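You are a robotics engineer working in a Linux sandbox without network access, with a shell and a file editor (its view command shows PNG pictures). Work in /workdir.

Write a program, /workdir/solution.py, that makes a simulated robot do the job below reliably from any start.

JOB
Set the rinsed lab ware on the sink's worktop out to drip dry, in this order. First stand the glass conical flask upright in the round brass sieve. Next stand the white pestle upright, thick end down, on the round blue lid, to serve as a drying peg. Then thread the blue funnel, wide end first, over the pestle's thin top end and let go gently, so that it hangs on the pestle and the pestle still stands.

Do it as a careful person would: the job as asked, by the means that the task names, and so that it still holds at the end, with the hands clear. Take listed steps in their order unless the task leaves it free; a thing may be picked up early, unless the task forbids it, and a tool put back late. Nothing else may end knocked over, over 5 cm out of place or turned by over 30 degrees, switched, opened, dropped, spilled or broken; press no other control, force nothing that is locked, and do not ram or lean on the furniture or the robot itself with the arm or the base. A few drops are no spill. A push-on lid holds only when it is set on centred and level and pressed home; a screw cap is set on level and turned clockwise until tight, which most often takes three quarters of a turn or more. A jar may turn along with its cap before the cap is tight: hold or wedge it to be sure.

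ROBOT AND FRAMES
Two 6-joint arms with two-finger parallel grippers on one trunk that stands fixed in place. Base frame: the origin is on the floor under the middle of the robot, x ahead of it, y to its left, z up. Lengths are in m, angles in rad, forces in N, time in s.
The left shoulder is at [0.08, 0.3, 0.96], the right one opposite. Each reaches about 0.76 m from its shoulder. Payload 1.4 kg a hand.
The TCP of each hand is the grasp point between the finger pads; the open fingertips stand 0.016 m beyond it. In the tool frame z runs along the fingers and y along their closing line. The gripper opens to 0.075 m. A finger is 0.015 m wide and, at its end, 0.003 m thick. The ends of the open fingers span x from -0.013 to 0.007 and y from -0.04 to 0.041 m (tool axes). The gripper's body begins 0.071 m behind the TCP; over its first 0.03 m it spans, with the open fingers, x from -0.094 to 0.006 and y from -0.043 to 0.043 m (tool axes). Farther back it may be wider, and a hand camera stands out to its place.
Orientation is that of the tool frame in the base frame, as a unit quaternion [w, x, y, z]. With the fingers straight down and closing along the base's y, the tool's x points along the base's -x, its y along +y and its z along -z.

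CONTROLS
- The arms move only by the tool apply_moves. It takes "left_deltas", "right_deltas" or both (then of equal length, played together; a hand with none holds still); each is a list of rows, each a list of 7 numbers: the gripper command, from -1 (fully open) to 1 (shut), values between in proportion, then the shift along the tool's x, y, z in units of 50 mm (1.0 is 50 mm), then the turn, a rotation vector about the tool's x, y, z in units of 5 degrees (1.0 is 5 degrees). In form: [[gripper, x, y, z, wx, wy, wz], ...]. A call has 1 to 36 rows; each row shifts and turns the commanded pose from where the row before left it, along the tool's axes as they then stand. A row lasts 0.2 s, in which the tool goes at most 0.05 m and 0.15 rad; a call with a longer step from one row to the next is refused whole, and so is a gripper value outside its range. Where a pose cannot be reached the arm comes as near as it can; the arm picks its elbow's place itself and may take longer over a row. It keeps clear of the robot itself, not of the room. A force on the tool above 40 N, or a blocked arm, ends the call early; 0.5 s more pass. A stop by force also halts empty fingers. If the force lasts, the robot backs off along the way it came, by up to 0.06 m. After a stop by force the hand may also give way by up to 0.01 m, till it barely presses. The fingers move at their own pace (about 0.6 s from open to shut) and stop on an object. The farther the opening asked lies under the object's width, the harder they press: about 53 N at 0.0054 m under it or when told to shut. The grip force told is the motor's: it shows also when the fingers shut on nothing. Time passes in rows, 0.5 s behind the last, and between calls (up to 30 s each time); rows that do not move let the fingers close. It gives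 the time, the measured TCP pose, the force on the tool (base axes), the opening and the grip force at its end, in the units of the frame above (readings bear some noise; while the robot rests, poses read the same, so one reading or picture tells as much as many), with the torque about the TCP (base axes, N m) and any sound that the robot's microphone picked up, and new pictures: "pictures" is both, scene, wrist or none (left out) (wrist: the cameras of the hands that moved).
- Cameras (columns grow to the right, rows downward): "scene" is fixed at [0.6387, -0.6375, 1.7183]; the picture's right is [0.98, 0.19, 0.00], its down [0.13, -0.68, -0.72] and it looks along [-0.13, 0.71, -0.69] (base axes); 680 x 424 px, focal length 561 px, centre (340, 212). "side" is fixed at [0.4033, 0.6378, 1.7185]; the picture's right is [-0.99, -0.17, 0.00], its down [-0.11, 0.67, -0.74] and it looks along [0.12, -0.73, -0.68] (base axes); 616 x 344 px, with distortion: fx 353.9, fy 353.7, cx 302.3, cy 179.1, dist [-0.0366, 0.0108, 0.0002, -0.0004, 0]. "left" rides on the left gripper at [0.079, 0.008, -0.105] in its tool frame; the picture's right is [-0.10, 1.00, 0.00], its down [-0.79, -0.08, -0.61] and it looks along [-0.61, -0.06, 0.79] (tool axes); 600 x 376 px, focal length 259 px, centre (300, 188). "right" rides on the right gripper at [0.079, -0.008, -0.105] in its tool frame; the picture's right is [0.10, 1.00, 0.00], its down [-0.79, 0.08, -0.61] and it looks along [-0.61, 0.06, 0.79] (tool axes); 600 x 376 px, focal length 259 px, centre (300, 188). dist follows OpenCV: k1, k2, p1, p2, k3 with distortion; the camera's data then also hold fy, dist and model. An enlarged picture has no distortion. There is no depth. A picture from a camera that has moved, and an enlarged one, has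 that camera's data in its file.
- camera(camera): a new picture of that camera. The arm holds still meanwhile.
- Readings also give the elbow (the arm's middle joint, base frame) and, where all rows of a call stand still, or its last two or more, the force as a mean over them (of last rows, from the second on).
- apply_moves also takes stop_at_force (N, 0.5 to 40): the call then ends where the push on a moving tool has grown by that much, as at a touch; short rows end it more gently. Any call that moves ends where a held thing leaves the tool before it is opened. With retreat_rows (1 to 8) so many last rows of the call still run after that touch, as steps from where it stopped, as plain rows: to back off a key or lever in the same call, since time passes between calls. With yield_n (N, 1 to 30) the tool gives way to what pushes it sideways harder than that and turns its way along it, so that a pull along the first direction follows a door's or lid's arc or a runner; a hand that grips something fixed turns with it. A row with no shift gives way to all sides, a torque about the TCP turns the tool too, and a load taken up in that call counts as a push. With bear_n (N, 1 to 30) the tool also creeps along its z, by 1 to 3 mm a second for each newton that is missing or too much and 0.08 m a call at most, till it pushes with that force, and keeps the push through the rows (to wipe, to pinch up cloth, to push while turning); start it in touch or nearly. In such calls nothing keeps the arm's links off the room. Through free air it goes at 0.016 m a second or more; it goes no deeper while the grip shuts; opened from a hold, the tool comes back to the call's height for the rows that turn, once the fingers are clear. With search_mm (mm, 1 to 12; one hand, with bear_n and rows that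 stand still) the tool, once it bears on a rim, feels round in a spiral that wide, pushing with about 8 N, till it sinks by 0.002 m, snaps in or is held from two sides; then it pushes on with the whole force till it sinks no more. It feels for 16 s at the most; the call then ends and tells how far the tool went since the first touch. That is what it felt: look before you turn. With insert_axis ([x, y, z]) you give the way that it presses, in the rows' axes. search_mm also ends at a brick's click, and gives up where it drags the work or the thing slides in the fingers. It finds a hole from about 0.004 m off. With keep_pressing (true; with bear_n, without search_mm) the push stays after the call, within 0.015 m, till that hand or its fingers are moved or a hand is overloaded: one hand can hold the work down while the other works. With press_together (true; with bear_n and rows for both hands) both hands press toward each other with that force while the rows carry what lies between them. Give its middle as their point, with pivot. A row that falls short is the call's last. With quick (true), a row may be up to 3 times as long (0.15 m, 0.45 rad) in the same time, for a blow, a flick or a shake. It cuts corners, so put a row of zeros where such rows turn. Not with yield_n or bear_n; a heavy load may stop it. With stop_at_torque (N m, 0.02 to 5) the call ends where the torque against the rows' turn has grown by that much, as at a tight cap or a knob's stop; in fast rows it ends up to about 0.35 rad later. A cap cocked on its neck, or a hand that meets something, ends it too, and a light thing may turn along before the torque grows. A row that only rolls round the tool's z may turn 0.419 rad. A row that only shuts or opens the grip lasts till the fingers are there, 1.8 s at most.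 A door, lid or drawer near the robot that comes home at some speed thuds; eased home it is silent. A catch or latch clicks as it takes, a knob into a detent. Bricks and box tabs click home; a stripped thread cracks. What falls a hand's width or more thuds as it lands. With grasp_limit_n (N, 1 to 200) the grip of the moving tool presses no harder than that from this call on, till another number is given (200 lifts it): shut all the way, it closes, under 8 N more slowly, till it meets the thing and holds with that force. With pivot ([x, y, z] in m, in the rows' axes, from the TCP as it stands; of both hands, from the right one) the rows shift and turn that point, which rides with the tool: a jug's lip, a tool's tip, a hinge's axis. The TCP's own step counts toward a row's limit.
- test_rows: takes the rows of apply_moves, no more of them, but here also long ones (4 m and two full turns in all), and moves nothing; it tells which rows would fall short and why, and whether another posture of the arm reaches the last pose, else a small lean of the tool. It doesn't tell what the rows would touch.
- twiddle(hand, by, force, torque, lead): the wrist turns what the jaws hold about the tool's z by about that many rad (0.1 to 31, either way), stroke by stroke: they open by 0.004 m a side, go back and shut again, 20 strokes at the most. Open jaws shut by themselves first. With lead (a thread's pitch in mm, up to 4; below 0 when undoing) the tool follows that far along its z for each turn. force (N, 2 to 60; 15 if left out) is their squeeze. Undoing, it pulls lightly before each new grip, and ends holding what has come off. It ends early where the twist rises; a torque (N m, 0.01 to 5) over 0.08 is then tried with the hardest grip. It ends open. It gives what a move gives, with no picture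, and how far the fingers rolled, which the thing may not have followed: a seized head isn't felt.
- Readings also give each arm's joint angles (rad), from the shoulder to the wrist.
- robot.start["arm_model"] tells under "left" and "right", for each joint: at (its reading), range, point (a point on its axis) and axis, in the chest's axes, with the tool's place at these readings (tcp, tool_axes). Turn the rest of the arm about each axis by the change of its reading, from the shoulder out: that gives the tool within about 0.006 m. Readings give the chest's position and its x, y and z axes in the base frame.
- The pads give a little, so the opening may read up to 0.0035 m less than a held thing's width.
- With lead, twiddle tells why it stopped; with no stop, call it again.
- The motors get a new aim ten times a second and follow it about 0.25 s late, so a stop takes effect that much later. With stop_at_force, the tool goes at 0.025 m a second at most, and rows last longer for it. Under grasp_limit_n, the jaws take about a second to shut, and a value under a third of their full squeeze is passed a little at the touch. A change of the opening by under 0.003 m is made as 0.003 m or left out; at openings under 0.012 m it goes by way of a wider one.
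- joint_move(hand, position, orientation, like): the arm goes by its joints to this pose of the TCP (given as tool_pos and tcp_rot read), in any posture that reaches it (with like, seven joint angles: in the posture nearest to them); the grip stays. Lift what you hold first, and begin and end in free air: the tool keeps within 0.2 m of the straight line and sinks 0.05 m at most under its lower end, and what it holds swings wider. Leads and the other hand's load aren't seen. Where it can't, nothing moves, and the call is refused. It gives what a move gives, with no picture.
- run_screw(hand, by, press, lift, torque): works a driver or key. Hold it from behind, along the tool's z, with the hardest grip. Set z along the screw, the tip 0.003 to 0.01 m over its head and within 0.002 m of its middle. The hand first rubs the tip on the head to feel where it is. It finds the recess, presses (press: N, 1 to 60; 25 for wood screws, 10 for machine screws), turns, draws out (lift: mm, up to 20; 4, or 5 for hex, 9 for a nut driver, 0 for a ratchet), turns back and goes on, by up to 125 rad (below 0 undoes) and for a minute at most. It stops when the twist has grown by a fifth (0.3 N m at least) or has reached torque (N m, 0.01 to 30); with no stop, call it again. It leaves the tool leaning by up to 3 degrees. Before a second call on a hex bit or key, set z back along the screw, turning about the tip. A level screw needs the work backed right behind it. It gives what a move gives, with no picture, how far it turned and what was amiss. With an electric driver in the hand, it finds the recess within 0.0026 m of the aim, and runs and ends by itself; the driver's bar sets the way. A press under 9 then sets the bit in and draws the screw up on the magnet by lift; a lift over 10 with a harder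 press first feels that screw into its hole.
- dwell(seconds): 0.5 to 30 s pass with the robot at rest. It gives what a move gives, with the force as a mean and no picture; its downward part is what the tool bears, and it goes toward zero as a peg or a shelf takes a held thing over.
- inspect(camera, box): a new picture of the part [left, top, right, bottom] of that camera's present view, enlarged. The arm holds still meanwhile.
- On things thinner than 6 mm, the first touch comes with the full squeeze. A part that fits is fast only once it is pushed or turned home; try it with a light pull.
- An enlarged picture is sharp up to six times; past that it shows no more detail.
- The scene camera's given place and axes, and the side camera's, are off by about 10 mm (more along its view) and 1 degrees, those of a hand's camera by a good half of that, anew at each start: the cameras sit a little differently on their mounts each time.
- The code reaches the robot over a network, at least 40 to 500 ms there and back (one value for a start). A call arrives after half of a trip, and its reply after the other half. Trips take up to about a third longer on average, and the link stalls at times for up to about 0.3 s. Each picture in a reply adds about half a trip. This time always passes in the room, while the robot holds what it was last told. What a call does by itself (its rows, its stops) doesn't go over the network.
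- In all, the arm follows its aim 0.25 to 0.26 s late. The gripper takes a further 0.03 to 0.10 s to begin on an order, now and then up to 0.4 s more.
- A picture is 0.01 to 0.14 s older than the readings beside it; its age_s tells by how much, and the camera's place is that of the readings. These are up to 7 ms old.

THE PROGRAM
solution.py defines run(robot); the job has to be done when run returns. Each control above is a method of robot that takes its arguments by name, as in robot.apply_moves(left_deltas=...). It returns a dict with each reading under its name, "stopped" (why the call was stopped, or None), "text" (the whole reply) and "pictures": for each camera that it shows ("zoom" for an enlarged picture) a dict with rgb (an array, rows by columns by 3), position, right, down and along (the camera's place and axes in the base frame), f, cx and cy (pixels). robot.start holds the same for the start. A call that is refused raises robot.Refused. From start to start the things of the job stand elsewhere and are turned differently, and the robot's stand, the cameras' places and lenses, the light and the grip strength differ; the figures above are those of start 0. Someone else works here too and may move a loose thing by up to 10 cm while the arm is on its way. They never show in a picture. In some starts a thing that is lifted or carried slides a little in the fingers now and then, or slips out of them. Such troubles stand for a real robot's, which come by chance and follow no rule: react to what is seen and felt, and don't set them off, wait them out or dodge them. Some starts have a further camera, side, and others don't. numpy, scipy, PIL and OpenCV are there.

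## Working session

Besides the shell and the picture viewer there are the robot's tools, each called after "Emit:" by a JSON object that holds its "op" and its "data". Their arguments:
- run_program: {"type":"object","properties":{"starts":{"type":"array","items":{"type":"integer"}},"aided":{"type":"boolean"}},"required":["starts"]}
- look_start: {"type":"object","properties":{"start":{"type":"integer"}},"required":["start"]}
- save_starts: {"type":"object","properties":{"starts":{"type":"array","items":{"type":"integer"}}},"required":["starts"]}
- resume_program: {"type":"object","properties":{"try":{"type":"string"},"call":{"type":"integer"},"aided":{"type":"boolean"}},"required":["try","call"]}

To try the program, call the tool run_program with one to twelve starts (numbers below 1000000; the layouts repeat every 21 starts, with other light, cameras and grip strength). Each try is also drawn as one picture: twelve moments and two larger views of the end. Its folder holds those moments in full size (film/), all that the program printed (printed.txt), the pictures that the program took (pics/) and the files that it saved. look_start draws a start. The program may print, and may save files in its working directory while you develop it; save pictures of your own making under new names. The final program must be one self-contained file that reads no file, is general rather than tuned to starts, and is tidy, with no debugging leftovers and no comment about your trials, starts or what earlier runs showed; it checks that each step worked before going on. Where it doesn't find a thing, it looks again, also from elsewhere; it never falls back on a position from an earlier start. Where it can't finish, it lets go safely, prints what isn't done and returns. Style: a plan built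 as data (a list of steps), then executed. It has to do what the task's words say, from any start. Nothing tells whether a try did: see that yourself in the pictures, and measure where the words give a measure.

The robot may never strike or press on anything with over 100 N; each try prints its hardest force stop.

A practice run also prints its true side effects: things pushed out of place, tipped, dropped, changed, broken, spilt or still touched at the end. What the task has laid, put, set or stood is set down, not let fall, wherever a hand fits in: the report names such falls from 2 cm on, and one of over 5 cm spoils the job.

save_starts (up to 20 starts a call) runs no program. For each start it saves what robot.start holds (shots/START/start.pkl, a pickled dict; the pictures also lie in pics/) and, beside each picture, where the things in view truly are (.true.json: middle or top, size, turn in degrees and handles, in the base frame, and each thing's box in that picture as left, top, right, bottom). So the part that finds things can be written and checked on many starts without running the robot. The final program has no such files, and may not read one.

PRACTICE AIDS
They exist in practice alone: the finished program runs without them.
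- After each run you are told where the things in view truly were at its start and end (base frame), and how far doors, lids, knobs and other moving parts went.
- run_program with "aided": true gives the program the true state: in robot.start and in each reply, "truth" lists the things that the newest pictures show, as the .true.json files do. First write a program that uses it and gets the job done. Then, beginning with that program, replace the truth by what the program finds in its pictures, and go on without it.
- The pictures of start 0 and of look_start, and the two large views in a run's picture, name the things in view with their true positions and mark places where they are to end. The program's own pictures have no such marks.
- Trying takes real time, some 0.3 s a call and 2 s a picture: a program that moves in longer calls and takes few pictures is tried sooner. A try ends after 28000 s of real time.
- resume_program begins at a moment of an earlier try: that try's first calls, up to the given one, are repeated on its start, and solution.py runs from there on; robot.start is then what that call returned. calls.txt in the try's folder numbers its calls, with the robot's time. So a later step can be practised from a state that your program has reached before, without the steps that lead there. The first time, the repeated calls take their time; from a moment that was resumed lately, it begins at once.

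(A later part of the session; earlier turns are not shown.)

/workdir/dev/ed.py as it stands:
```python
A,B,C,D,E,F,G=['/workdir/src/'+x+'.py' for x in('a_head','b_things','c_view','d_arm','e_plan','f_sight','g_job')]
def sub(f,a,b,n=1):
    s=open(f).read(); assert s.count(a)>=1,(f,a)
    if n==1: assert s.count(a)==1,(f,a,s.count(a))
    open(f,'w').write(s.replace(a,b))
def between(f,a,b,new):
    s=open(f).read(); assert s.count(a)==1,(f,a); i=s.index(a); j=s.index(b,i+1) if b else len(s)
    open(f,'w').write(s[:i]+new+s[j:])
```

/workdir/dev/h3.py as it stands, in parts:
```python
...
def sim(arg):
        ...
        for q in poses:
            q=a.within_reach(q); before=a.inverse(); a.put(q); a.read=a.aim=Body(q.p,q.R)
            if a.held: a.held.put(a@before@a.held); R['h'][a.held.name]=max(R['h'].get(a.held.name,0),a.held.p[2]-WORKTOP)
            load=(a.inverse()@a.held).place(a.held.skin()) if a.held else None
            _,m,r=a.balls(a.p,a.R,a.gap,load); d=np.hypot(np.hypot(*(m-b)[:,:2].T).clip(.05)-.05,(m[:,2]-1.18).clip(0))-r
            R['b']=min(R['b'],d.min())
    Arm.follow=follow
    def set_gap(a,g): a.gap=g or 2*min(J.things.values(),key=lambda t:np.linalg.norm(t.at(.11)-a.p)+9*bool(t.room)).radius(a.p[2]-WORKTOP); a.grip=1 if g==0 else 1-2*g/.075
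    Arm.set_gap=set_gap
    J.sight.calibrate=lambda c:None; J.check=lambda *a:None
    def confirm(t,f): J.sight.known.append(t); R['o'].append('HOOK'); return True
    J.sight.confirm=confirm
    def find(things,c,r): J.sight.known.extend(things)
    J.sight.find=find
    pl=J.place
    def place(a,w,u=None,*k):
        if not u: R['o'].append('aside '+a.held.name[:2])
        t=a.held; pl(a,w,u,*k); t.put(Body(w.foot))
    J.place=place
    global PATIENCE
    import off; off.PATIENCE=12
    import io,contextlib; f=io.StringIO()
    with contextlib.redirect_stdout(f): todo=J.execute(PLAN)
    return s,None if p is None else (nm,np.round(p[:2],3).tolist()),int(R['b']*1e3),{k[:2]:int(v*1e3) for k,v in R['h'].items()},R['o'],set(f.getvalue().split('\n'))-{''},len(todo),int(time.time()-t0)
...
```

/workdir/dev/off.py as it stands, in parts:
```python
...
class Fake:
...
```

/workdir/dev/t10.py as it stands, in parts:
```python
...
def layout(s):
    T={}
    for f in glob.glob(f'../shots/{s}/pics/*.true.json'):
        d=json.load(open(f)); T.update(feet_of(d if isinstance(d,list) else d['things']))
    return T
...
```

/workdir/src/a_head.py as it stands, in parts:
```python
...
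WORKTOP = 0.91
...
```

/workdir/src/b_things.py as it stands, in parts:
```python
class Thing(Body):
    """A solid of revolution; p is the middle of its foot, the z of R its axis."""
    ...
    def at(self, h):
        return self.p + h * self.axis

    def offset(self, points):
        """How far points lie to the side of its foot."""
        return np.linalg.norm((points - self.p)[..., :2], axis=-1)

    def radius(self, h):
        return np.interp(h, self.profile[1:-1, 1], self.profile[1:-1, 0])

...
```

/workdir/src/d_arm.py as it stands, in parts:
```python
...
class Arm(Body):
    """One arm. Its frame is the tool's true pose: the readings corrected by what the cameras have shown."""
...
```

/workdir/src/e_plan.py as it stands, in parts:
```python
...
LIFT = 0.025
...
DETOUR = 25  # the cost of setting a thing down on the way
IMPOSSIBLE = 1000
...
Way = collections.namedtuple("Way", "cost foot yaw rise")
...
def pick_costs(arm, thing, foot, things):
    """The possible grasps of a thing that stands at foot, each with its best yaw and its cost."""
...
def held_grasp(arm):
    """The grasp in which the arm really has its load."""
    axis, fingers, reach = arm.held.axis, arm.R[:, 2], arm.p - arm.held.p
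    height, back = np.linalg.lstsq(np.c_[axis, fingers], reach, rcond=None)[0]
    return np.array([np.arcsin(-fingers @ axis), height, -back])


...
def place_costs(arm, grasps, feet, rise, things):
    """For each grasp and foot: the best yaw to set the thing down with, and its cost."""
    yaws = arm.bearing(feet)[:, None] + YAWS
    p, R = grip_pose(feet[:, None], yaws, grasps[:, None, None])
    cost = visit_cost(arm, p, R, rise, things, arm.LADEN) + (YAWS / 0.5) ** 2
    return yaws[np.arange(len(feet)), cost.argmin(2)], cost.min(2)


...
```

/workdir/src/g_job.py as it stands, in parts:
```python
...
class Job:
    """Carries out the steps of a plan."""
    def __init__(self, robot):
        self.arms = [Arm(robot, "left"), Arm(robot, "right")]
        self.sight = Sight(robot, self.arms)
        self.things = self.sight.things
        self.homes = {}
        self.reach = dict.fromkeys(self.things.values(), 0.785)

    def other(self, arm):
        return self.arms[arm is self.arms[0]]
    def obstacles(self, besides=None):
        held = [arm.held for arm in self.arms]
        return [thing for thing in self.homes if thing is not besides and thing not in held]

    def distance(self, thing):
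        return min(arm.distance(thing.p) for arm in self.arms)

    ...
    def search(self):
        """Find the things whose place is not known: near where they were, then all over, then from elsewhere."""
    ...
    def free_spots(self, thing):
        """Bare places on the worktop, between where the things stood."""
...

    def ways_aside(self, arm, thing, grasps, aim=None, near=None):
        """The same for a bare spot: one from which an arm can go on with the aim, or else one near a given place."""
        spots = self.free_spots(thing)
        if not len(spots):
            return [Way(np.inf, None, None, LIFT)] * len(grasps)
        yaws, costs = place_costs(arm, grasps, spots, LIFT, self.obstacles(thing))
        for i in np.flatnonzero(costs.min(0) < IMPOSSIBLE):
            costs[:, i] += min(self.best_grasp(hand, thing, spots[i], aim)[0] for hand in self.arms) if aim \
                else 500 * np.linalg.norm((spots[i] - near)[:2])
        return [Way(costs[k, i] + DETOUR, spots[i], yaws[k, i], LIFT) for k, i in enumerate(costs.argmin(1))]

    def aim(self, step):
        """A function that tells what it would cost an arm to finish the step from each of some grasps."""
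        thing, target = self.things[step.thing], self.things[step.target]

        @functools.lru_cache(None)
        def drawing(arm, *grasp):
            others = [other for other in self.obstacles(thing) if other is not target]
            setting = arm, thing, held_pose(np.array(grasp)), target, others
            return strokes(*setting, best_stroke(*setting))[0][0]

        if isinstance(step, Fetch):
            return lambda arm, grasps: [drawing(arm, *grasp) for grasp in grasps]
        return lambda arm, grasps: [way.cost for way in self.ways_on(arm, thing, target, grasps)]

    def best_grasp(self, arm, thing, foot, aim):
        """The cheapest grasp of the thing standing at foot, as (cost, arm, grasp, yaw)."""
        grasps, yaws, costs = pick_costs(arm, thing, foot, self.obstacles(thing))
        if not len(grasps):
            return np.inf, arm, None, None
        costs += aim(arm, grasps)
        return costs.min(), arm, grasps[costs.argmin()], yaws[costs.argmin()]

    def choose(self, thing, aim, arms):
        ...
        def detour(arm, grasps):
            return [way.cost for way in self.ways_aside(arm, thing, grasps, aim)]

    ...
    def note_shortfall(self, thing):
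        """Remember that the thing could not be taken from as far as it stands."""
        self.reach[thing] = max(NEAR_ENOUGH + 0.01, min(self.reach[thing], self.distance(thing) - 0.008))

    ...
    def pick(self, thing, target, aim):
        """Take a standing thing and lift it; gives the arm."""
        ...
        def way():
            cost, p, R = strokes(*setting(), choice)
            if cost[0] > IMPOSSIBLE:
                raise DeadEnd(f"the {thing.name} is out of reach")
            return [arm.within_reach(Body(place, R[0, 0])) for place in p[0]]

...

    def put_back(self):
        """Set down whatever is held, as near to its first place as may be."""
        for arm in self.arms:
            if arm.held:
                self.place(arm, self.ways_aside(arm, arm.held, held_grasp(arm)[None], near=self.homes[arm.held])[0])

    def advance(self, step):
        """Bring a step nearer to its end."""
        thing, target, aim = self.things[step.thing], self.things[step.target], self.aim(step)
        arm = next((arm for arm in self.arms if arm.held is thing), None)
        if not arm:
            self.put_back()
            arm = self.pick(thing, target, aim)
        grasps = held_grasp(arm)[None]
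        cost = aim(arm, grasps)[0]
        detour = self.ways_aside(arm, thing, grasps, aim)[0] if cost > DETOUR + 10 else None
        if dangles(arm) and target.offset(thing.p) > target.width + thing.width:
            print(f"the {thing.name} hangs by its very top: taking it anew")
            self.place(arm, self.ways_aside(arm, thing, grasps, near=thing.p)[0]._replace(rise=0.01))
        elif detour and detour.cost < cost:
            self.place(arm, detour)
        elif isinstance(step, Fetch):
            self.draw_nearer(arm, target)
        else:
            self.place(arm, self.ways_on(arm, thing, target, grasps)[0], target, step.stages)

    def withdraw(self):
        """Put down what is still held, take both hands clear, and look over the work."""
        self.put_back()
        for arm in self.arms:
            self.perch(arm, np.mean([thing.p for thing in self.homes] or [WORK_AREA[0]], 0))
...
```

View /workdir/runs/046_start124/film.png

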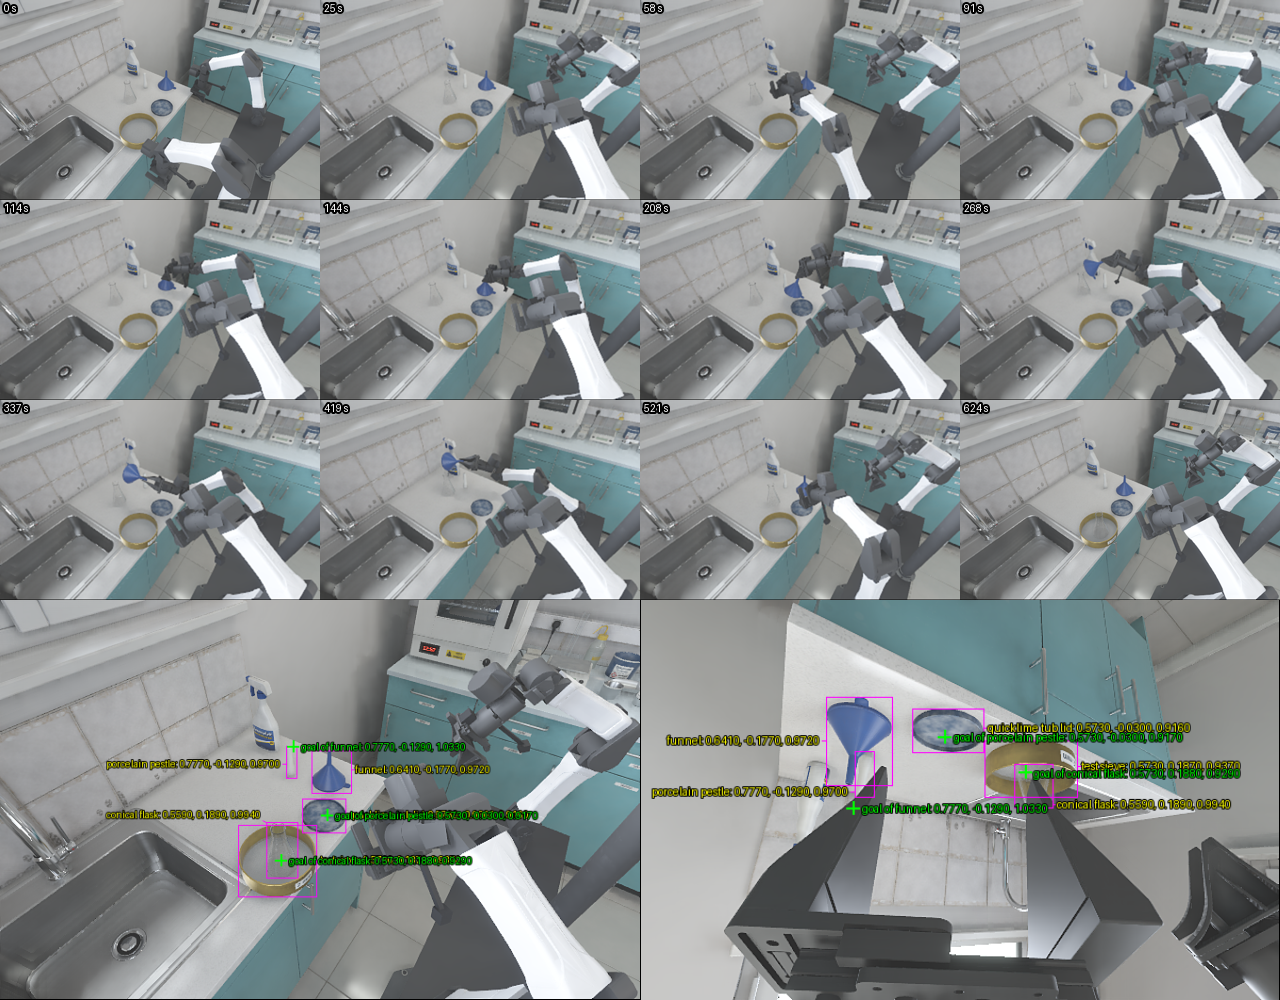

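```bash
cd /workdir/dev; cp -r ../src src_046; head -12 t10.py | cut -c1-170; head -8 off.py | cut -c1-170; ls ../shots | tr '\n' ' '; cat > t31.py <<'E'
from t10 import *
def setup(s):
    T=layout(s); J=Job(Fake(pickle.load(open(f'../shots/{s}/start.pkl','rb'))))
    for k,t in J.things.items(): t.p=T[k].copy(); J.homes[t]=t.p.copy(); J.sight.known.append(t)
    J.sight.find=lambda *a:None; J.search(); return J
def access(J,t,things): return min(pick_costs(a,t,t.p,things)[2].min(initial=IMPOSSIBLE) for a in J.arms)
if __name__=='__main__':
    J=setup(19); P,F=J.things['pestle'],J.things['funnel']; J.things['flask'].p=J.things['sieve'].at(.01)
    for p in(F.p.copy(),np.array([.641,-.177,.91])):
        F.p=p; t0=time.time(); print('funnel at',p.round(3),'pestle grasp cost',access(J,P,J.obstacles(P)),'%.2fs'%(time.time()-t0))
    o=[]
    for s in range(21):
        J=setup(s); T=J.things; r=[]
        for a,bs in(('flask',('pestle','funnel')),('pestle',('funnel',))):
            w=access(J,T[a],J.obstacles(T[a]))
            r+=[int(w-access(J,T[a],[x for x in J.obstacles(T[a]) if x is not T[b]])) for b in bs]
            T['flask'].p=T['sieve'].at(.01)
        o.append('%d:%s'%(s,r))
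    print(' '.join(o))
E
OMP_NUM_THREADS=1 python t31.py
```

```text
from off import *
rng=np.random.default_rng(0); allr=[]
W=dict(sieve=.1,lid=.0675,funnel=.067,pestle=.018)
def layout(s):
    T={}
    for f in glob.glob(f'../shots/{s}/pics/*.true.json'):
        d=json.load(open(f)); T.update(feet_of(d if isinstance(d,list) else d['things']))
    return T
def moves(T,n,rng):
    P=T['flask']+heading(rng.uniform(0,7,n))*rng.uniform(.05,.1,(n,1))
    ok=np.all([np.linalg.norm((P-T[k])[:,:2],axis=1)>w+.042+.01 for k,w in W.items()],0)
    return P[ok]
import sys,pickle,time,json,glob
src=''.join(open('/workdir/src/'+f).read() for f in ['a_head.py','b_things.py','c_view.py','d_arm.py','e_plan.py']+['f_sight.py','g_job.py'])
exec(compile(src,'src','exec'))
from mont import mont
np.set_printoptions(precision=3,suppress=True,linewidth=200)
FULL={'flask':'conical flask','sieve':'test sieve','pestle':'porcelain pestle','lid':'quicklime tub lid','funnel':'funnel'}
def feet_of(tr):
    out={}
0 1 10 11 12 13 14 15 16 17 18 19 2 20 21 22 23 24 25 26 27 28 29 3 30 31 32 33 34 35 36 37 38 39 4 5 6 7 8 9 funnel at [ 0.671 -0.226  0.91 ] pestle grasp cost 9.576207211207299 0.12s
funnel at [ 0.641 -0.177  0.91 ] pestle grasp cost 80.03848733699795 0.09s
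0:[0, 0, 0] 1:[0, 0, 2] 2:[0, 0, 0] 3:[0, 0, 0] 4:[1, 0, 1] 5:[0, 0, 1] 6:[0, 0, 0] 7:[0, 0, 0] 8:[0, 0, 0] 9:[0, 0, 0] 10:[0, 0, 0] 11:[0, 0, 3] 12:[37, 29, 0] 13:[0, 0, 0] 14:[0, 0, 0] 15:[0, 0, 0] 16:[0, 0, 0] 17:[0, 0, 0] 18:[0, 0, 2] 19:[0, 0, 2] 20:[0, 0, 0]
```

```bash
cd /workdir/dev; python - <<'E'
from ed import *
sub(G,'''        self.reach = dict.fromkeys(self.things.values(), 0.785)
''','''        self.reach = dict.fromkeys(self.things.values(), 0.785)
        self.stuck = None
''')
sub(G,'''    def distance(self, thing):
''','''    def loose(self, besides):
        """The other things that can be taken and still stand on the bare worktop."""
        things = self.obstacles(besides)
        return [thing for thing in things
                if len(thing.grips) and all(dish.offset(thing.p) > dish.width for dish in things if dish.room)]

    def distance(self, thing):
''')
between(G,'''    def ways_aside(self''','''    def aim(self, step):''','''    def ways_aside(self, arm, thing, grasps, drawback):
        """The same for a bare spot; drawback tells what it would cost to have the thing stand at a spot."""
        spots = self.free_spots(thing)
        if not len(spots):
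            return [Way(np.inf, None, None, LIFT)] * len(grasps)
        yaws, costs = place_costs(arm, grasps, spots, LIFT, self.obstacles(thing))
        for i in np.flatnonzero(costs.min(0) < IMPOSSIBLE):
            costs[:, i] += drawback(spots[i])
        return [Way(costs[k, i] + DETOUR, spots[i], yaws[k, i], LIFT) for k, i in enumerate(costs.argmin(1))]

    def detours(self, arm, thing, grasps, aim):
        """The same for a bare spot from which an arm can go on with the aim."""
        return self.ways_aside(arm, thing, grasps,
                               lambda spot: min(self.best_grasp(hand, thing, spot, aim)[0] for hand in self.arms))

    def access(self, thing, others):
        """The cost of the easiest grasp of a standing thing among others."""
        return min(pick_costs(arm, thing, thing.p, others)[2].min(initial=IMPOSSIBLE / 4) for arm in self.arms)

    def in_the_way(self, thing):
        """A loose thing without which the thing would be much easier to take, or None."""
        others = self.obstacles(thing)
        cost = self.access(thing, others)
        return next((other for other in self.loose(thing)
                     if self.access(thing, [body for body in others if body is not other]) < cost - 20), None)

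''')
sub(G,"for way in self.ways_aside(arm, thing, grasps, aim)]","for way in self.detours(arm, thing, grasps, aim)]")
sub(G,"detour = self.ways_aside(arm, thing, grasps, aim)[0] if","detour = self.detours(arm, thing, grasps, aim)[0] if")
sub(G,'''        """Remember that the thing could not be taken from as far as it stands."""
''','''        """Remember that the thing could not be taken from where it stands."""
        self.stuck = thing
''')
between(G,'''    def put_back(self):''','''        grasps = held_grasp(arm)[None]
        cost''','''    def put_back(self):
        """Set down whatever is held: near its first place, and out of the way of what is still to be taken."""
        def drawback(spot):
            stand_in = Thing(thing.name, spot)
            return 500 * stand_in.offset(self.homes[thing]) \\
                + sum(self.access(other, self.obstacles(other) + [stand_in]) for other in self.loose(thing))

        for arm in self.arms:
            thing = arm.held
            if thing:
                self.place(arm, self.ways_aside(arm, thing, held_grasp(arm)[None], drawback)[0])

    def make_room(self, thing, target):
        """Where a thing could not be taken, set aside what stands in its way."""
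        other = self.stuck is thing and self.in_the_way(thing)
        if other:
            print(f"the {other.name} is in the way of the {thing.name}: setting it aside")
            self.pick(other, target, lambda arm, grasps: 0)
            self.put_back()
        self.stuck = None

    def advance(self, step):
        """Bring a step nearer to its end."""
        thing, target, aim = self.things[step.thing], self.things[step.target], self.aim(step)
        arm = next((arm for arm in self.arms if arm.held is thing), None)
        if not arm:
            self.put_back()
            self.make_room(thing, target)
            arm = self.pick(thing, target, aim)
''')
sub(G,'''            self.place(arm, self.ways_aside(arm, thing, grasps, near=thing.p)[0]._replace(rise=0.01))
''','''            way, = self.ways_aside(arm, thing, grasps, lambda spot: 500 * thing.offset(spot))
            self.place(arm, way._replace(rise=0.01))
''')
# the offline stub has to keep the opening at the thing's width under a lighter grip
s=open('h3.py').read()
i=s.index('    def set_gap(a,g)'); j=s.index('    Arm.set_gap')
s=s[:i]+'''    def set_gap(a,g):
        if g==0 and a.gap>.05: a.gap=2*min(J.things.values(),key=lambda t:np.linalg.norm(t.at(.11)-a.p)+9*bool(t.room)).radius(a.p[2]-WORKTOP)
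        else: a.gap=max(a.gap,g)
        a.grip=1-2*g/.075
'''+s[j:]
s=s.replace("off.PATIENCE=12","off.PATIENCE=20")
open('h3.py','w').write(s)
E
cat > t32.py <<'E'
from h3 import *
if __name__=='__main__':
    jobs=[(19,np.array([x,y,.91]),'funnel') for x,y in((.641,-.177),(.65,-.17),(.66,-.16),(.67,-.175),(.68,-.15),(.635,-.165))]
    with Pool(2) as pool:
        for r in pool.map(sim,jobs,1): print(*r)
E
grep -n "near=\|ways_aside" ../src/*.py; awk 'length>120' ../src/*.py; export OMP_NUM_THREADS=1; time python t32.py; time python h3.py 'range(21)' 0 1
```

```text
../src/g_job.py:139:    def ways_aside(self, arm, thing, grasps, drawback):
../src/g_job.py:151:        return self.ways_aside(arm, thing, grasps,
../src/g_job.py:358:                self.place(arm, self.ways_aside(arm, thing, held_grasp(arm)[None], drawback)[0])
../src/g_job.py:382:            way, = self.ways_aside(arm, thing, grasps, lambda spot: 500 * thing.offset(spot))
19 ('funnel', [0.641, -0.177]) 118 {'fl': 66, 'fu': 146, 'pe': 28} ['aside fu'] {'the fingers fall short of the pestle', 'the funnel is in the way of the pestle: setting it aside'} 0 19
19 ('funnel', [0.65, -0.17]) 118 {'fl': 66, 'fu': 146, 'pe': 28} ['aside fu'] {'the fingers fall short of the pestle', 'the funnel is in the way of the pestle: setting it aside'} 0 18
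19 ('funnel', [0.66, -0.16]) 118 {'fl': 66, 'fu': 146, 'pe': 28} ['aside fu'] {'the funnel is in the way of the pestle: setting it aside', 'the pestle cannot be taken to where it is needed'} 0 5
19 ('funnel', [0.67, -0.175]) 118 {'fl': 66, 'fu': 146, 'pe': 28} ['aside fu'] {'the fingers fall short of the pestle', 'the funnel is in the way of the pestle: setting it aside'} 0 16
19 ('funnel', [0.68, -0.15]) 118 {'fl': 66, 'fu': 146, 'pe': 28} ['aside fu'] {'the funnel is in the way of the pestle: setting it aside', 'the pestle cannot be taken to where it is needed'} 0 5
19 ('funnel', [0.635, -0.165]) 101 {'fl': 66, 'pe': 57, 'fu': 146} [] set() 0 19
21 bottle<0: 0 <25: 0 failed 0 time 7.285714285714286
fl [65. 66. 66. 66.]
pe [27. 28. 41. 47.]
fu [142. 146. 146. 148.]
real	0m49.464s
user	1m16.896s
sys	0m7.897s

real	1m24.055s
user	2m31.767s
sys	0m8.202s
```

```bash
cd /workdir; ls; ls dev src; cat build.sh; wc -l solution.py src/*; diff -r src dev/src_046
```

```text
__pycache__
build.sh
dev
pics
runs
shots
solution.py
src
start0
dev:
base0.py
cal1.py
cal2.py
e1.py
e2.py
ed.py
exp_tail.py
final_039.py
final_043.py
final_046.py
fing1.py
fing2.py
h1.py
h2.py
h3.py
hook.py
hook_emulate.py
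jk.py
kin0.py
mont.py
off.py
ov.py
ov1.py
p1.py
rep.py
res.py
rp.py
rp2.py
show.sh
skel.py
sol013.py
src_024
src_031
src_046
sum.py
t1.py
t10.py
t11.py
t12.py
t13.py
t14.py
t2.py
t20.py
t21.py
t22.py
t23.py
t3.py
t30.py
t31.py
t32.py
t4.py
t5.py
t6.py
t7.py
t8.py
t9.py
vis0.py

src:
a_head.py
b_things.py
c_view.py
d_arm.py
e_plan.py
f_sight.py
g_job.py
cd /workdir; cat src/a_head.py src/b_things.py src/c_view.py src/d_arm.py src/e_plan.py src/f_sight.py src/g_job.py > solution.py
[ "$1" = final ] || cat dev/hook.py >> solution.py
python -m py_compile solution.py && wc -l solution.py
  1359 solution.py
   122 src/a_head.py
   128 src/b_things.py
   178 src/c_view.py
   177 src/d_arm.py
   203 src/e_plan.py
   165 src/f_sight.py
   426 src/g_job.py
  2758 total
diff -r src/g_job.py dev/src_046/g_job.py
33d32
<         self.stuck = None
42,47d40
<     def loose(self, besides):
<         """The other things that can be taken and still stand on the bare worktop."""
<         things = self.obstacles(besides)
<         return [thing for thing in things
<                 if len(thing.grips) and all(dish.offset(thing.p) > dish.width for dish in things if dish.room)]
< 
139,140c132,133
<     def ways_aside(self, arm, thing, grasps, drawback):
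<         """The same for a bare spot; drawback tells what it would cost to have the thing stand at a spot."""
---
>     def ways_aside(self, arm, thing, grasps, aim=None, near=None):
>         """The same for a bare spot: one from which an arm can go on with the aim, or else one near a given place."""
146c139,140
<             costs[:, i] += drawback(spots[i])
---
>             costs[:, i] += min(self.best_grasp(hand, thing, spots[i], aim)[0] for hand in self.arms) if aim \
>                 else 500 * np.linalg.norm((spots[i] - near)[:2])
149,164d142
<     def detours(self, arm, thing, grasps, aim):
<         """The same for a bare spot from which an arm can go on with the aim."""
<         return self.ways_aside(arm, thing, grasps,
<                                lambda spot: min(self.best_grasp(hand, thing, spot, aim)[0] for hand in self.arms))
< 
<     def access(self, thing, others):
<         """The cost of the easiest grasp of a standing thing among others."""
<         return min(pick_costs(arm, thing, thing.p, others)[2].min(initial=IMPOSSIBLE / 4) for arm in self.arms)
< 
<     def in_the_way(self, thing):
<         """A loose thing without which the thing would be much easier to take, or None."""
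<         others = self.obstacles(thing)
<         cost = self.access(thing, others)
<         return next((other for other in self.loose(thing)
<                      if self.access(thing, [body for body in others if body is not other]) < cost - 20), None)
< 
190c168
<             return [way.cost for way in self.detours(arm, thing, grasps, aim)]
---
>             return [way.cost for way in self.ways_aside(arm, thing, grasps, aim)]
205,206c183
<         """Remember that the thing could not be taken from where it stands."""
<         self.stuck = thing
---
>         """Remember that the thing could not be taken from as far as it stands."""
349,354c326
<         """Set down whatever is held: near its first place, and out of the way of what is still to be taken."""
<         def drawback(spot):
<             stand_in = Thing(thing.name, spot)
<             return 500 * stand_in.offset(self.homes[thing]) \
<                 + sum(self.access(other, self.obstacles(other) + [stand_in]) for other in self.loose(thing))
< 
---
>         """Set down whatever is held, as near to its first place as may be."""
356,367c328,329
<             thing = arm.held
<             if thing:
<                 self.place(arm, self.ways_aside(arm, thing, held_grasp(arm)[None], drawback)[0])
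< 
<     def make_room(self, thing, target):
<         """Where a thing could not be taken, set aside what stands in its way."""
<         other = self.stuck is thing and self.in_the_way(thing)
<         if other:
<             print(f"the {other.name} is in the way of the {thing.name}: setting it aside")
<             self.pick(other, target, lambda arm, grasps: 0)
<             self.put_back()
<         self.stuck = None
---
>             if arm.held:
>                 self.place(arm, self.ways_aside(arm, arm.held, held_grasp(arm)[None], near=self.homes[arm.held])[0])
375d336
<             self.make_room(thing, target)
379c340
<         detour = self.detours(arm, thing, grasps, aim)[0] if cost > DETOUR + 10 else None
---
>         detour = self.ways_aside(arm, thing, grasps, aim)[0] if cost > DETOUR + 10 else None
382,383c343
<             way, = self.ways_aside(arm, thing, grasps, lambda spot: 500 * thing.offset(spot))
<             self.place(arm, way._replace(rise=0.01))
---
>             self.place(arm, self.ways_aside(arm, thing, grasps, near=thing.p)[0]._replace(rise=0.01))
```

```bash
cd /workdir; cat src/g_job.py
```

```text
# thing: what the hand takes    target: what it is brought to
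# off: how far from the target's middle the thing may end (m)    lean: how far it may lean then (degrees)
# stages: the heights over its seat at which it is measured on the way down, and the error allowed to the side (m)
Fetch = collections.namedtuple("Fetch", "words thing target")
Put = collections.namedtuple("Put", "words thing target off lean stages")

PLAN = [
    Fetch("have the flask within reach, drawing it nearer with the funnel if need be", "funnel", "flask"),
    Put("stand the flask upright in the sieve", "flask", "sieve", 0.055, 6, ((0.008, 0.008), (-0.001, 0.015))),
    Put("stand the pestle upright on the lid", "pestle", "lid", 0.045, 5, ((0.006, 0.006), (-0.0025, 0.012))),
    Put("hang the funnel on the pestle", "funnel", "pestle", 0.012, 25,
        ((0.025, 0.005), (0.007, 0.0025), (0.001, 0.004))),
]
SET_ASIDE = ((0.006, 0.008), (-0.002, 0.015))
PATIENCE = 30

# Where a free hand looks from: turn off the bearing to its subject, distance from the base, height, pitch.
PERCHES = [(0.0, 0.24, 1.15, 0.95), (0.25, 0.30, 1.18, 0.75), (-0.25, 0.28, 1.22, 0.7)]
WORK_AREA = np.array([0.6, -0.05, WORKTOP]), 0.65


class Job:
    """Carries out the steps of a plan."""

    def __init__(self, robot):
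        self.arms = [Arm(robot, "left"), Arm(robot, "right")]
        self.sight = Sight(robot, self.arms)
        self.things = self.sight.things
        self.homes = {}
        self.reach = dict.fromkeys(self.things.values(), 0.785)
        self.stuck = None

    def other(self, arm):
        return self.arms[arm is self.arms[0]]

    def obstacles(self, besides=None):
        held = [arm.held for arm in self.arms]
        return [thing for thing in self.homes if thing is not besides and thing not in held]

    def loose(self, besides):
        """The other things that can be taken and still stand on the bare worktop."""
        things = self.obstacles(besides)
        return [thing for thing in things
                if len(thing.grips) and all(dish.offset(thing.p) > dish.width for dish in things if dish.room)]

    def distance(self, thing):
        return min(arm.distance(thing.p) for arm in self.arms)

    def is_done(self, step):
        thing, target = self.things[step.thing], self.things[step.target]
        if isinstance(step, Fetch):
            return self.distance(target) < self.reach[target] or target.p[2] > WORKTOP + 0.005
        if not all(body in self.sight.known and body in self.obstacles() for body in (thing, target)):
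            return False
        rest = 0 if target.room else target.height - target.floor
        miss = thing.at(rest) - target.at(target.floor + rest)
        return np.hypot(*miss[:2]) < step.off and abs(miss[2]) < 0.008 and thing.tilt < step.lean

    # Looking

    def wake(self):
        """Check the hands' cameras, and bring the hands up from in front of the cupboard."""
        for camera in self.sight.cameras:
            if camera.rig in self.arms:
                self.sight.calibrate(camera)
        for arm in self.arms:
            bearing, _, z = arm.to_polar(arm)[:3]
            way = [bearing, 0.24, max(z, 1.0), 0, 1.4, 0], [bearing, 0.24, 1.15, 0, 1.05, 0]
            arm.follow([Body(*arm.from_polar(np.array(q))) for q in way], 0.18)
            self.perch(arm, WORK_AREA[0])

    def perch(self, arm, subject, place=PERCHES[0]):
        """Take a free hand out of the way, to where its camera sees the subject."""
        aside, far, z, pitch = place
        goal = Body(*arm.from_polar(np.array([arm.bearing(subject) + aside, far, z, -aside, pitch, 0])))
        if np.linalg.norm(arm.twist_to(goal) / [1, 1, 1, 6, 6, 6]) > 0.045:
            arm.follow(route(arm, goal, self.obstacles(), self.other(arm)), 0.16)

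    def search(self):
        """Find the things whose place is not known: near where they were, then all over, then from elsewhere."""
        def missing():
            return [thing for thing in self.things.values() if thing not in self.sight.known]

        for thing in missing():
            if thing in self.homes:
                self.sight.find([thing], thing.p * [1, 1, 0] + WORKTOP * UP, 0.13)
        for place in PERCHES:
            for arm in self.arms:
                if missing() and not arm.held:
                    self.perch(arm, np.mean([thing.p for thing in self.homes] or [WORK_AREA[0]], 0), place)
            if missing():
                self.sight.find(missing(), *WORK_AREA)
            if missing() and self.sight.known:
                self.sight.find(missing(), np.mean([thing.p for thing in self.sight.known], 0), 0.3)
            for thing in self.sight.known:
                self.homes.setdefault(thing, thing.p.copy())
                for arm in self.arms:
                    arm.take_in(thing.p)
        if missing():
            raise DeadEnd("not found standing: " + ", ".join(thing.name for thing in missing()))

    def check(self, arm, focus, count):
        """Look at the things in focus with the hand's own camera and so many others; react to what has changed."""
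        sight, before = self.sight, {thing: thing.p.copy() for thing in self.obstacles()}
        if arm.emptied:
            raise Trouble(f"the {arm.held.name} has left the hand")
        for thing, vote in sight.look(focus, sight.best_cameras(focus, count, arm)).items():
            if vote > -0.05 or sight.look([thing], sight.best_cameras([thing], 4, arm))[thing] > 0:
                continue
            if thing is arm.held:
                sight.loosen(thing, variances(np.array([6, 6, 20]), 6))
                if sight.look([thing], sight.best_cameras([thing], 4, arm))[thing] < 0:
                    raise Trouble(f"the {thing.name} is not seen in the hand")
            elif not sight.confirm(thing, thing.p) or thing.offset(before[thing]) > 0.008:
                raise Change(f"the {thing.name} has moved")

    # Choosing

    def free_spots(self, thing):
        """Bare places on the worktop, between where the things stood."""
        rims = np.vstack([home + other.width * heading(span(np.pi, 0.4)) for other, home in self.homes.items()])
        hull = cv2.convexHull(rims[:, :2].astype(np.float32))
        spots = np.vstack([self.homes[thing], [*thing.p[:2], WORKTOP],
                           grid(np.arange(0.3, 0.9, 0.025), span(0.7, 0.025), [WORKTOP])])
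        free = np.array([cv2.pointPolygonTest(hull, tuple(spot[:2]), True) > thing.width - 0.004 for spot in spots])
        for other in self.obstacles(thing):
            free &= other.offset(spots) > other.bulk[:, 0].max() + thing.bulk[:, 0].max() + 0.012
        return spots[free]

    def ways_on(self, arm, thing, support, grasps):
        """For each grasp, the best Way to set the thing on the support."""
        feet, extra, rise = seats(arm, support)
        yaws, costs = place_costs(arm, grasps, feet, rise, self.obstacles(thing))
        costs += extra
        return [Way(costs[k, i], feet[i], yaws[k, i], rise) for k, i in enumerate(costs.argmin(1))]

    def ways_aside(self, arm, thing, grasps, drawback):
        """The same for a bare spot; drawback tells what it would cost to have the thing stand at a spot."""
        spots = self.free_spots(thing)
        if not len(spots):
            return [Way(np.inf, None, None, LIFT)] * len(grasps)
        yaws, costs = place_costs(arm, grasps, spots, LIFT, self.obstacles(thing))
        for i in np.flatnonzero(costs.min(0) < IMPOSSIBLE):
            costs[:, i] += drawback(spots[i])
        return [Way(costs[k, i] + DETOUR, spots[i], yaws[k, i], LIFT) for k, i in enumerate(costs.argmin(1))]

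    def detours(self, arm, thing, grasps, aim):
        """The same for a bare spot from which an arm can go on with the aim."""
        return self.ways_aside(arm, thing, grasps,
                               lambda spot: min(self.best_grasp(hand, thing, spot, aim)[0] for hand in self.arms))

    def access(self, thing, others):
        """The cost of the easiest grasp of a standing thing among others."""
        return min(pick_costs(arm, thing, thing.p, others)[2].min(initial=IMPOSSIBLE / 4) for arm in self.arms)

    def in_the_way(self, thing):
        """A loose thing without which the thing would be much easier to take, or None."""
        others = self.obstacles(thing)
        cost = self.access(thing, others)
        return next((other for other in self.loose(thing)
                     if self.access(thing, [body for body in others if body is not other]) < cost - 20), None)

    def aim(self, step):
        """A function that tells what it would cost an arm to finish the step from each of some grasps."""
        thing, target = self.things[step.thing], self.things[step.target]

        @functools.lru_cache(None)
        def drawing(arm, *grasp):
            others = [other for other in self.obstacles(thing) if other is not target]
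            setting = arm, thing, held_pose(np.array(grasp)), target, others
            return strokes(*setting, best_stroke(*setting))[0][0]

        if isinstance(step, Fetch):
            return lambda arm, grasps: [drawing(arm, *grasp) for grasp in grasps]
        return lambda arm, grasps: [way.cost for way in self.ways_on(arm, thing, target, grasps)]

    def best_grasp(self, arm, thing, foot, aim):
        """The cheapest grasp of the thing standing at foot, as (cost, arm, grasp, yaw)."""
        grasps, yaws, costs = pick_costs(arm, thing, foot, self.obstacles(thing))
        if not len(grasps):
            return np.inf, arm, None, None
        costs += aim(arm, grasps)
        return costs.min(), arm, grasps[costs.argmin()], yaws[costs.argmin()]

    def choose(self, thing, aim, arms):
        """The arm, grasp and yaw to take a thing with: straight to the aim, or by way of a bare spot."""
        def detour(arm, grasps):
            return [way.cost for way in self.detours(arm, thing, grasps, aim)]

        options = []
        for how in (aim, detour):
            options += [self.best_grasp(arm, thing, thing.p, how) for arm in arms]
            cost, *choice = min(options, key=lambda option: option[0])
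            if cost < DETOUR + 10:
                break
        if cost > IMPOSSIBLE:
            self.note_shortfall(thing)
            self.sight.known.remove(thing)
            raise DeadEnd(f"the {thing.name} cannot be taken to where it is needed")
        return choice

    def note_shortfall(self, thing):
        """Remember that the thing could not be taken from where it stands."""
        self.stuck = thing
        self.reach[thing] = max(NEAR_ENOUGH + 0.01, min(self.reach[thing], self.distance(thing) - 0.008))

    # Acting

    def travel(self, arm, goal, focus):
        """Go to the goal in legs, and look after each whether all is as it was."""
        way = route(arm, goal, self.obstacles(), self.other(arm))
        steps = np.linalg.norm(np.diff([pose.p for pose in way], axis=0), axis=1)
        legs = np.digitize(np.r_[np.cumsum(steps[::-1])[::-1], 0], (0.05, 0.12, 0.19, 0.3))
        hold = arm.held and held_grasp(arm)[1]
        for leg, poses in itertools.groupby(zip(legs, way), key=lambda pair: pair[0]):
            arm.follow([pose for _, pose in poses], 0.07 if arm.held else 0.14)
            self.check(arm, self.sight.known if leg else focus, 1 if leg else 3)
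            if arm.held and leg and held_grasp(arm)[1] > hold + 0.009:
                self.sight.loosen(arm.held, variances(np.array([3, 3, 12]), 3))
                self.check(arm, [arm.held], 3)
                raise Change(f"the {arm.held.name} has slid in the fingers")

    def pick(self, thing, target, aim):
        """Take a standing thing and lift it; gives the arm."""
        def pose(back):
            return Body(*drawn_back(*grip_pose(thing.p, yaw, grasp), back))

        arm, grasp, yaw = self.choose(thing, aim, self.arms)
        self.perch(self.other(arm), (thing.p + target.p) / 2)
        self.travel(arm, pose(STAND_OFF), [thing])
        _, grasp, yaw = self.choose(thing, aim, [arm])
        if np.linalg.norm(pose(STAND_OFF).p - arm.p) > 0.025:
            self.travel(arm, pose(STAND_OFF), [thing])
        arm.slide(pose(STAND_OFF), 0.004)
        for back in (0.03, 0, 0, 0):
            arm.slide(pose(back), 0.003 if back else 0.002)
            self.check(arm, [thing], 1)
            if np.all(np.abs((arm.within_reach(pose(0)).p - arm.p) @ arm.R) < (0.005, 0.002, 0.003)):
                break
        miss = (pose(0).p - arm.p) @ arm.R
        if grasp[2] + miss[2] > thing.shallow + 0.002:
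            self.note_shortfall(thing)
            raise Trouble(f"the fingers fall short of the {thing.name}")
        if np.any(np.abs(miss) > (0.009, 0.005, 0.012)):
            raise Trouble(f"the fingers did not get round the {thing.name}")
        arm.set_gap(0)
        if abs(arm.gap - 2 * thing.radius(grasp[1])) > 0.009:
            raise Trouble(f"the fingers did not shut on the {thing.name}")
        arm.set_gap(max(arm.gap - thing.squeeze, 0))
        arm.held = thing
        self.sight.loosen(thing, variances(2.5, 2.5))
        arm.slide(arm.shifted(LIFT * UP), 0.012, 3, 0.035)
        self.check(arm, [thing], 2)
        return arm

    def place(self, arm, way, support=None, stages=SET_ASIDE):
        """Set the held thing down that Way, on the support or on the worktop."""
        thing, (cost, foot, yaw, rise) = arm.held, way
        if cost > IMPOSSIBLE:
            raise DeadEnd(f"no place within reach for the {thing.name}")
        focus, offset = ([thing, support], foot - support.p) if support else ([thing], None)
        *above, (depth, leeway) = ((rise, 0.007),) + stages

        def seat(height):
            return (support.p + offset if support else foot) + height * UP

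        def is_at(height, aside, up, tilt):
            miss = thing.p - seat(height)
            return np.hypot(*miss[:2]) < aside and abs(miss[2]) < up and thing.tilt < tilt

        def go_to(height, tries):
            arm.slide(upright_pose(arm, seat(height), yaw), 0.0012 + abs(height) / 40, tries, 0.04)
            self.check(arm, focus, 3 if height < 0.01 else 2)

        def line_up(height, aside):
            for ease in (1, 1.25, 1.5, 1.75, 2):
                if is_at(height, ease * aside, ease * (0.0025 + height / 4), ease * 1.3):
                    return
                go_to(height, 3)
            raise Trouble(f"the {thing.name} could not be lined up")

        self.perch(self.other(arm), foot)
        self.travel(arm, upright_pose(arm, seat(rise), yaw), focus)
        for stage in above:
            line_up(*stage)
        for ease in (1, 1.3, 1.6, None):
            go_to(depth, 4)
            if not ease:
                raise Trouble(f"the {thing.name} did not come to rest")
            if is_at(0, ease * leeway, ease * 0.005, ease * 2.5):
                break
            go_to(above[-1][0], 3)
            line_up(*above[-1])
        self.let_go(arm)
        if support:
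            self.sight.loosen(support, variances(np.array([1.5, 1.5, 0.3]), 0.5))
        if support and not support.room:
            self.sight.loosen(thing, variances(3, 3))
        else:
            self.sight.stand(thing, thing.p, 3)
        self.check(arm, focus, 3)

    def draw_nearer(self, arm, thing):
        """Draw a standing thing towards the arm with the rim of what it holds."""
        def setting():
            return arm, arm.held, arm.inverse() @ arm.held, thing, self.obstacles(thing)

        def way():
            cost, p, R = strokes(*setting(), choice)
            if cost[0] > IMPOSSIBLE:
                raise DeadEnd(f"the {thing.name} is out of reach")
            return [arm.within_reach(Body(place, R[0, 0])) for place in p[0]]

        choice = best_stroke(*setting())
        self.perch(self.other(arm), thing.p)
        self.travel(arm, way()[0], [arm.held, thing])
        poses = way()
        self.sight.known.remove(thing)
        thing.p = thing.p + (poses[-1].p - poses[0].p) * [1, 1, 0]
        for pose in poses:
            arm.slide(pose, 0.004, 3, 0.035)
        if not self.sight.confirm(thing, thing.p):
            raise Change(f"the {thing.name} has not come as far as meant")

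    def let_go(self, arm):
        """Open the hand, gently at first, and draw it back."""
        arm.held = None
        arm.set_gap(min(arm.gap + 0.007, arm.FULL_GAP))
        arm.set_gap(arm.FULL_GAP)
        arm.follow([Body(*drawn_back(arm.p, arm.R, STAND_OFF))], 0.06)

    def recover(self):
        """After trouble: give up a thing that has left the hand or slid down onto the worktop, and get clear."""
        for arm in self.arms:
            if arm.emptied or (dangles(arm) and arm.held.p[2] < WORKTOP + 0.004 and arm.held.tilt < 6):
                self.sight.known.remove(arm.held)
                arm.held = None
            if arm.held:
                skin = arm.held.place(arm.held.skin())
                if skin[:, 2].min() < WORKTOP + (0.003 if dangles(arm) else 0.012) \
                        or any(thing.distance(skin).min() < 0.012 for thing in self.obstacles()):
                    arm.follow([arm.shifted((0.008 if dangles(arm) else 0.02) * UP)], 0.04)
            elif arm.grip > -1 or any(thing.distance(arm.p) < 0.03 for thing in self.obstacles()):
                self.let_go(arm)

    def put_back(self):
        """Set down whatever is held: near its first place, and out of the way of what is still to be taken."""
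        def drawback(spot):
            stand_in = Thing(thing.name, spot)
            return 500 * stand_in.offset(self.homes[thing]) \
                + sum(self.access(other, self.obstacles(other) + [stand_in]) for other in self.loose(thing))

        for arm in self.arms:
            thing = arm.held
            if thing:
                self.place(arm, self.ways_aside(arm, thing, held_grasp(arm)[None], drawback)[0])

    def make_room(self, thing, target):
        """Where a thing could not be taken, set aside what stands in its way."""
        other = self.stuck is thing and self.in_the_way(thing)
        if other:
            print(f"the {other.name} is in the way of the {thing.name}: setting it aside")
            self.pick(other, target, lambda arm, grasps: 0)
            self.put_back()
        self.stuck = None

    def advance(self, step):
        """Bring a step nearer to its end."""
        thing, target, aim = self.things[step.thing], self.things[step.target], self.aim(step)
        arm = next((arm for arm in self.arms if arm.held is thing), None)
        if not arm:
            self.put_back()
            self.make_room(thing, target)
            arm = self.pick(thing, target, aim)
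        grasps = held_grasp(arm)[None]
        cost = aim(arm, grasps)[0]
        detour = self.detours(arm, thing, grasps, aim)[0] if cost > DETOUR + 10 else None
        if dangles(arm) and target.offset(thing.p) > target.width + thing.width:
            print(f"the {thing.name} hangs by its very top: taking it anew")
            way, = self.ways_aside(arm, thing, grasps, lambda spot: 500 * thing.offset(spot))
            self.place(arm, way._replace(rise=0.01))
        elif detour and detour.cost < cost:
            self.place(arm, detour)
        elif isinstance(step, Fetch):
            self.draw_nearer(arm, target)
        else:
            self.place(arm, self.ways_on(arm, thing, target, grasps)[0], target, step.stages)

    def withdraw(self):
        """Put down what is still held, take both hands clear, and look over the work."""
        self.put_back()
        for arm in self.arms:
            self.perch(arm, np.mean([thing.p for thing in self.homes] or [WORK_AREA[0]], 0))
        if self.sight.known:
            self.check(self.arms[0], self.sight.known, 3)

    def execute(self, plan):
        """Work at the first step that is not done, until all hold or patience is spent; gives the steps not done."""
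        def todo():
            return [step for step in plan if not self.is_done(step)]

        patience, prepare = PATIENCE, self.wake
        while patience > -PATIENCE / 4:
            try:
                prepare()
                if patience > 0:
                    self.search()
                if patience > 0 and todo():
                    self.advance(todo()[0])
                else:
                    self.withdraw()
                    if patience <= 0 or not todo():
                        break
                patience -= 1
            except Trouble as trouble:
                print(trouble)
                patience = max(patience - trouble.weight, min(patience - 2, 0))
            prepare = self.recover
        return todo()


def run(robot):
    for step in Job(robot).execute(PLAN):
        print("Not done:", step.words)
```

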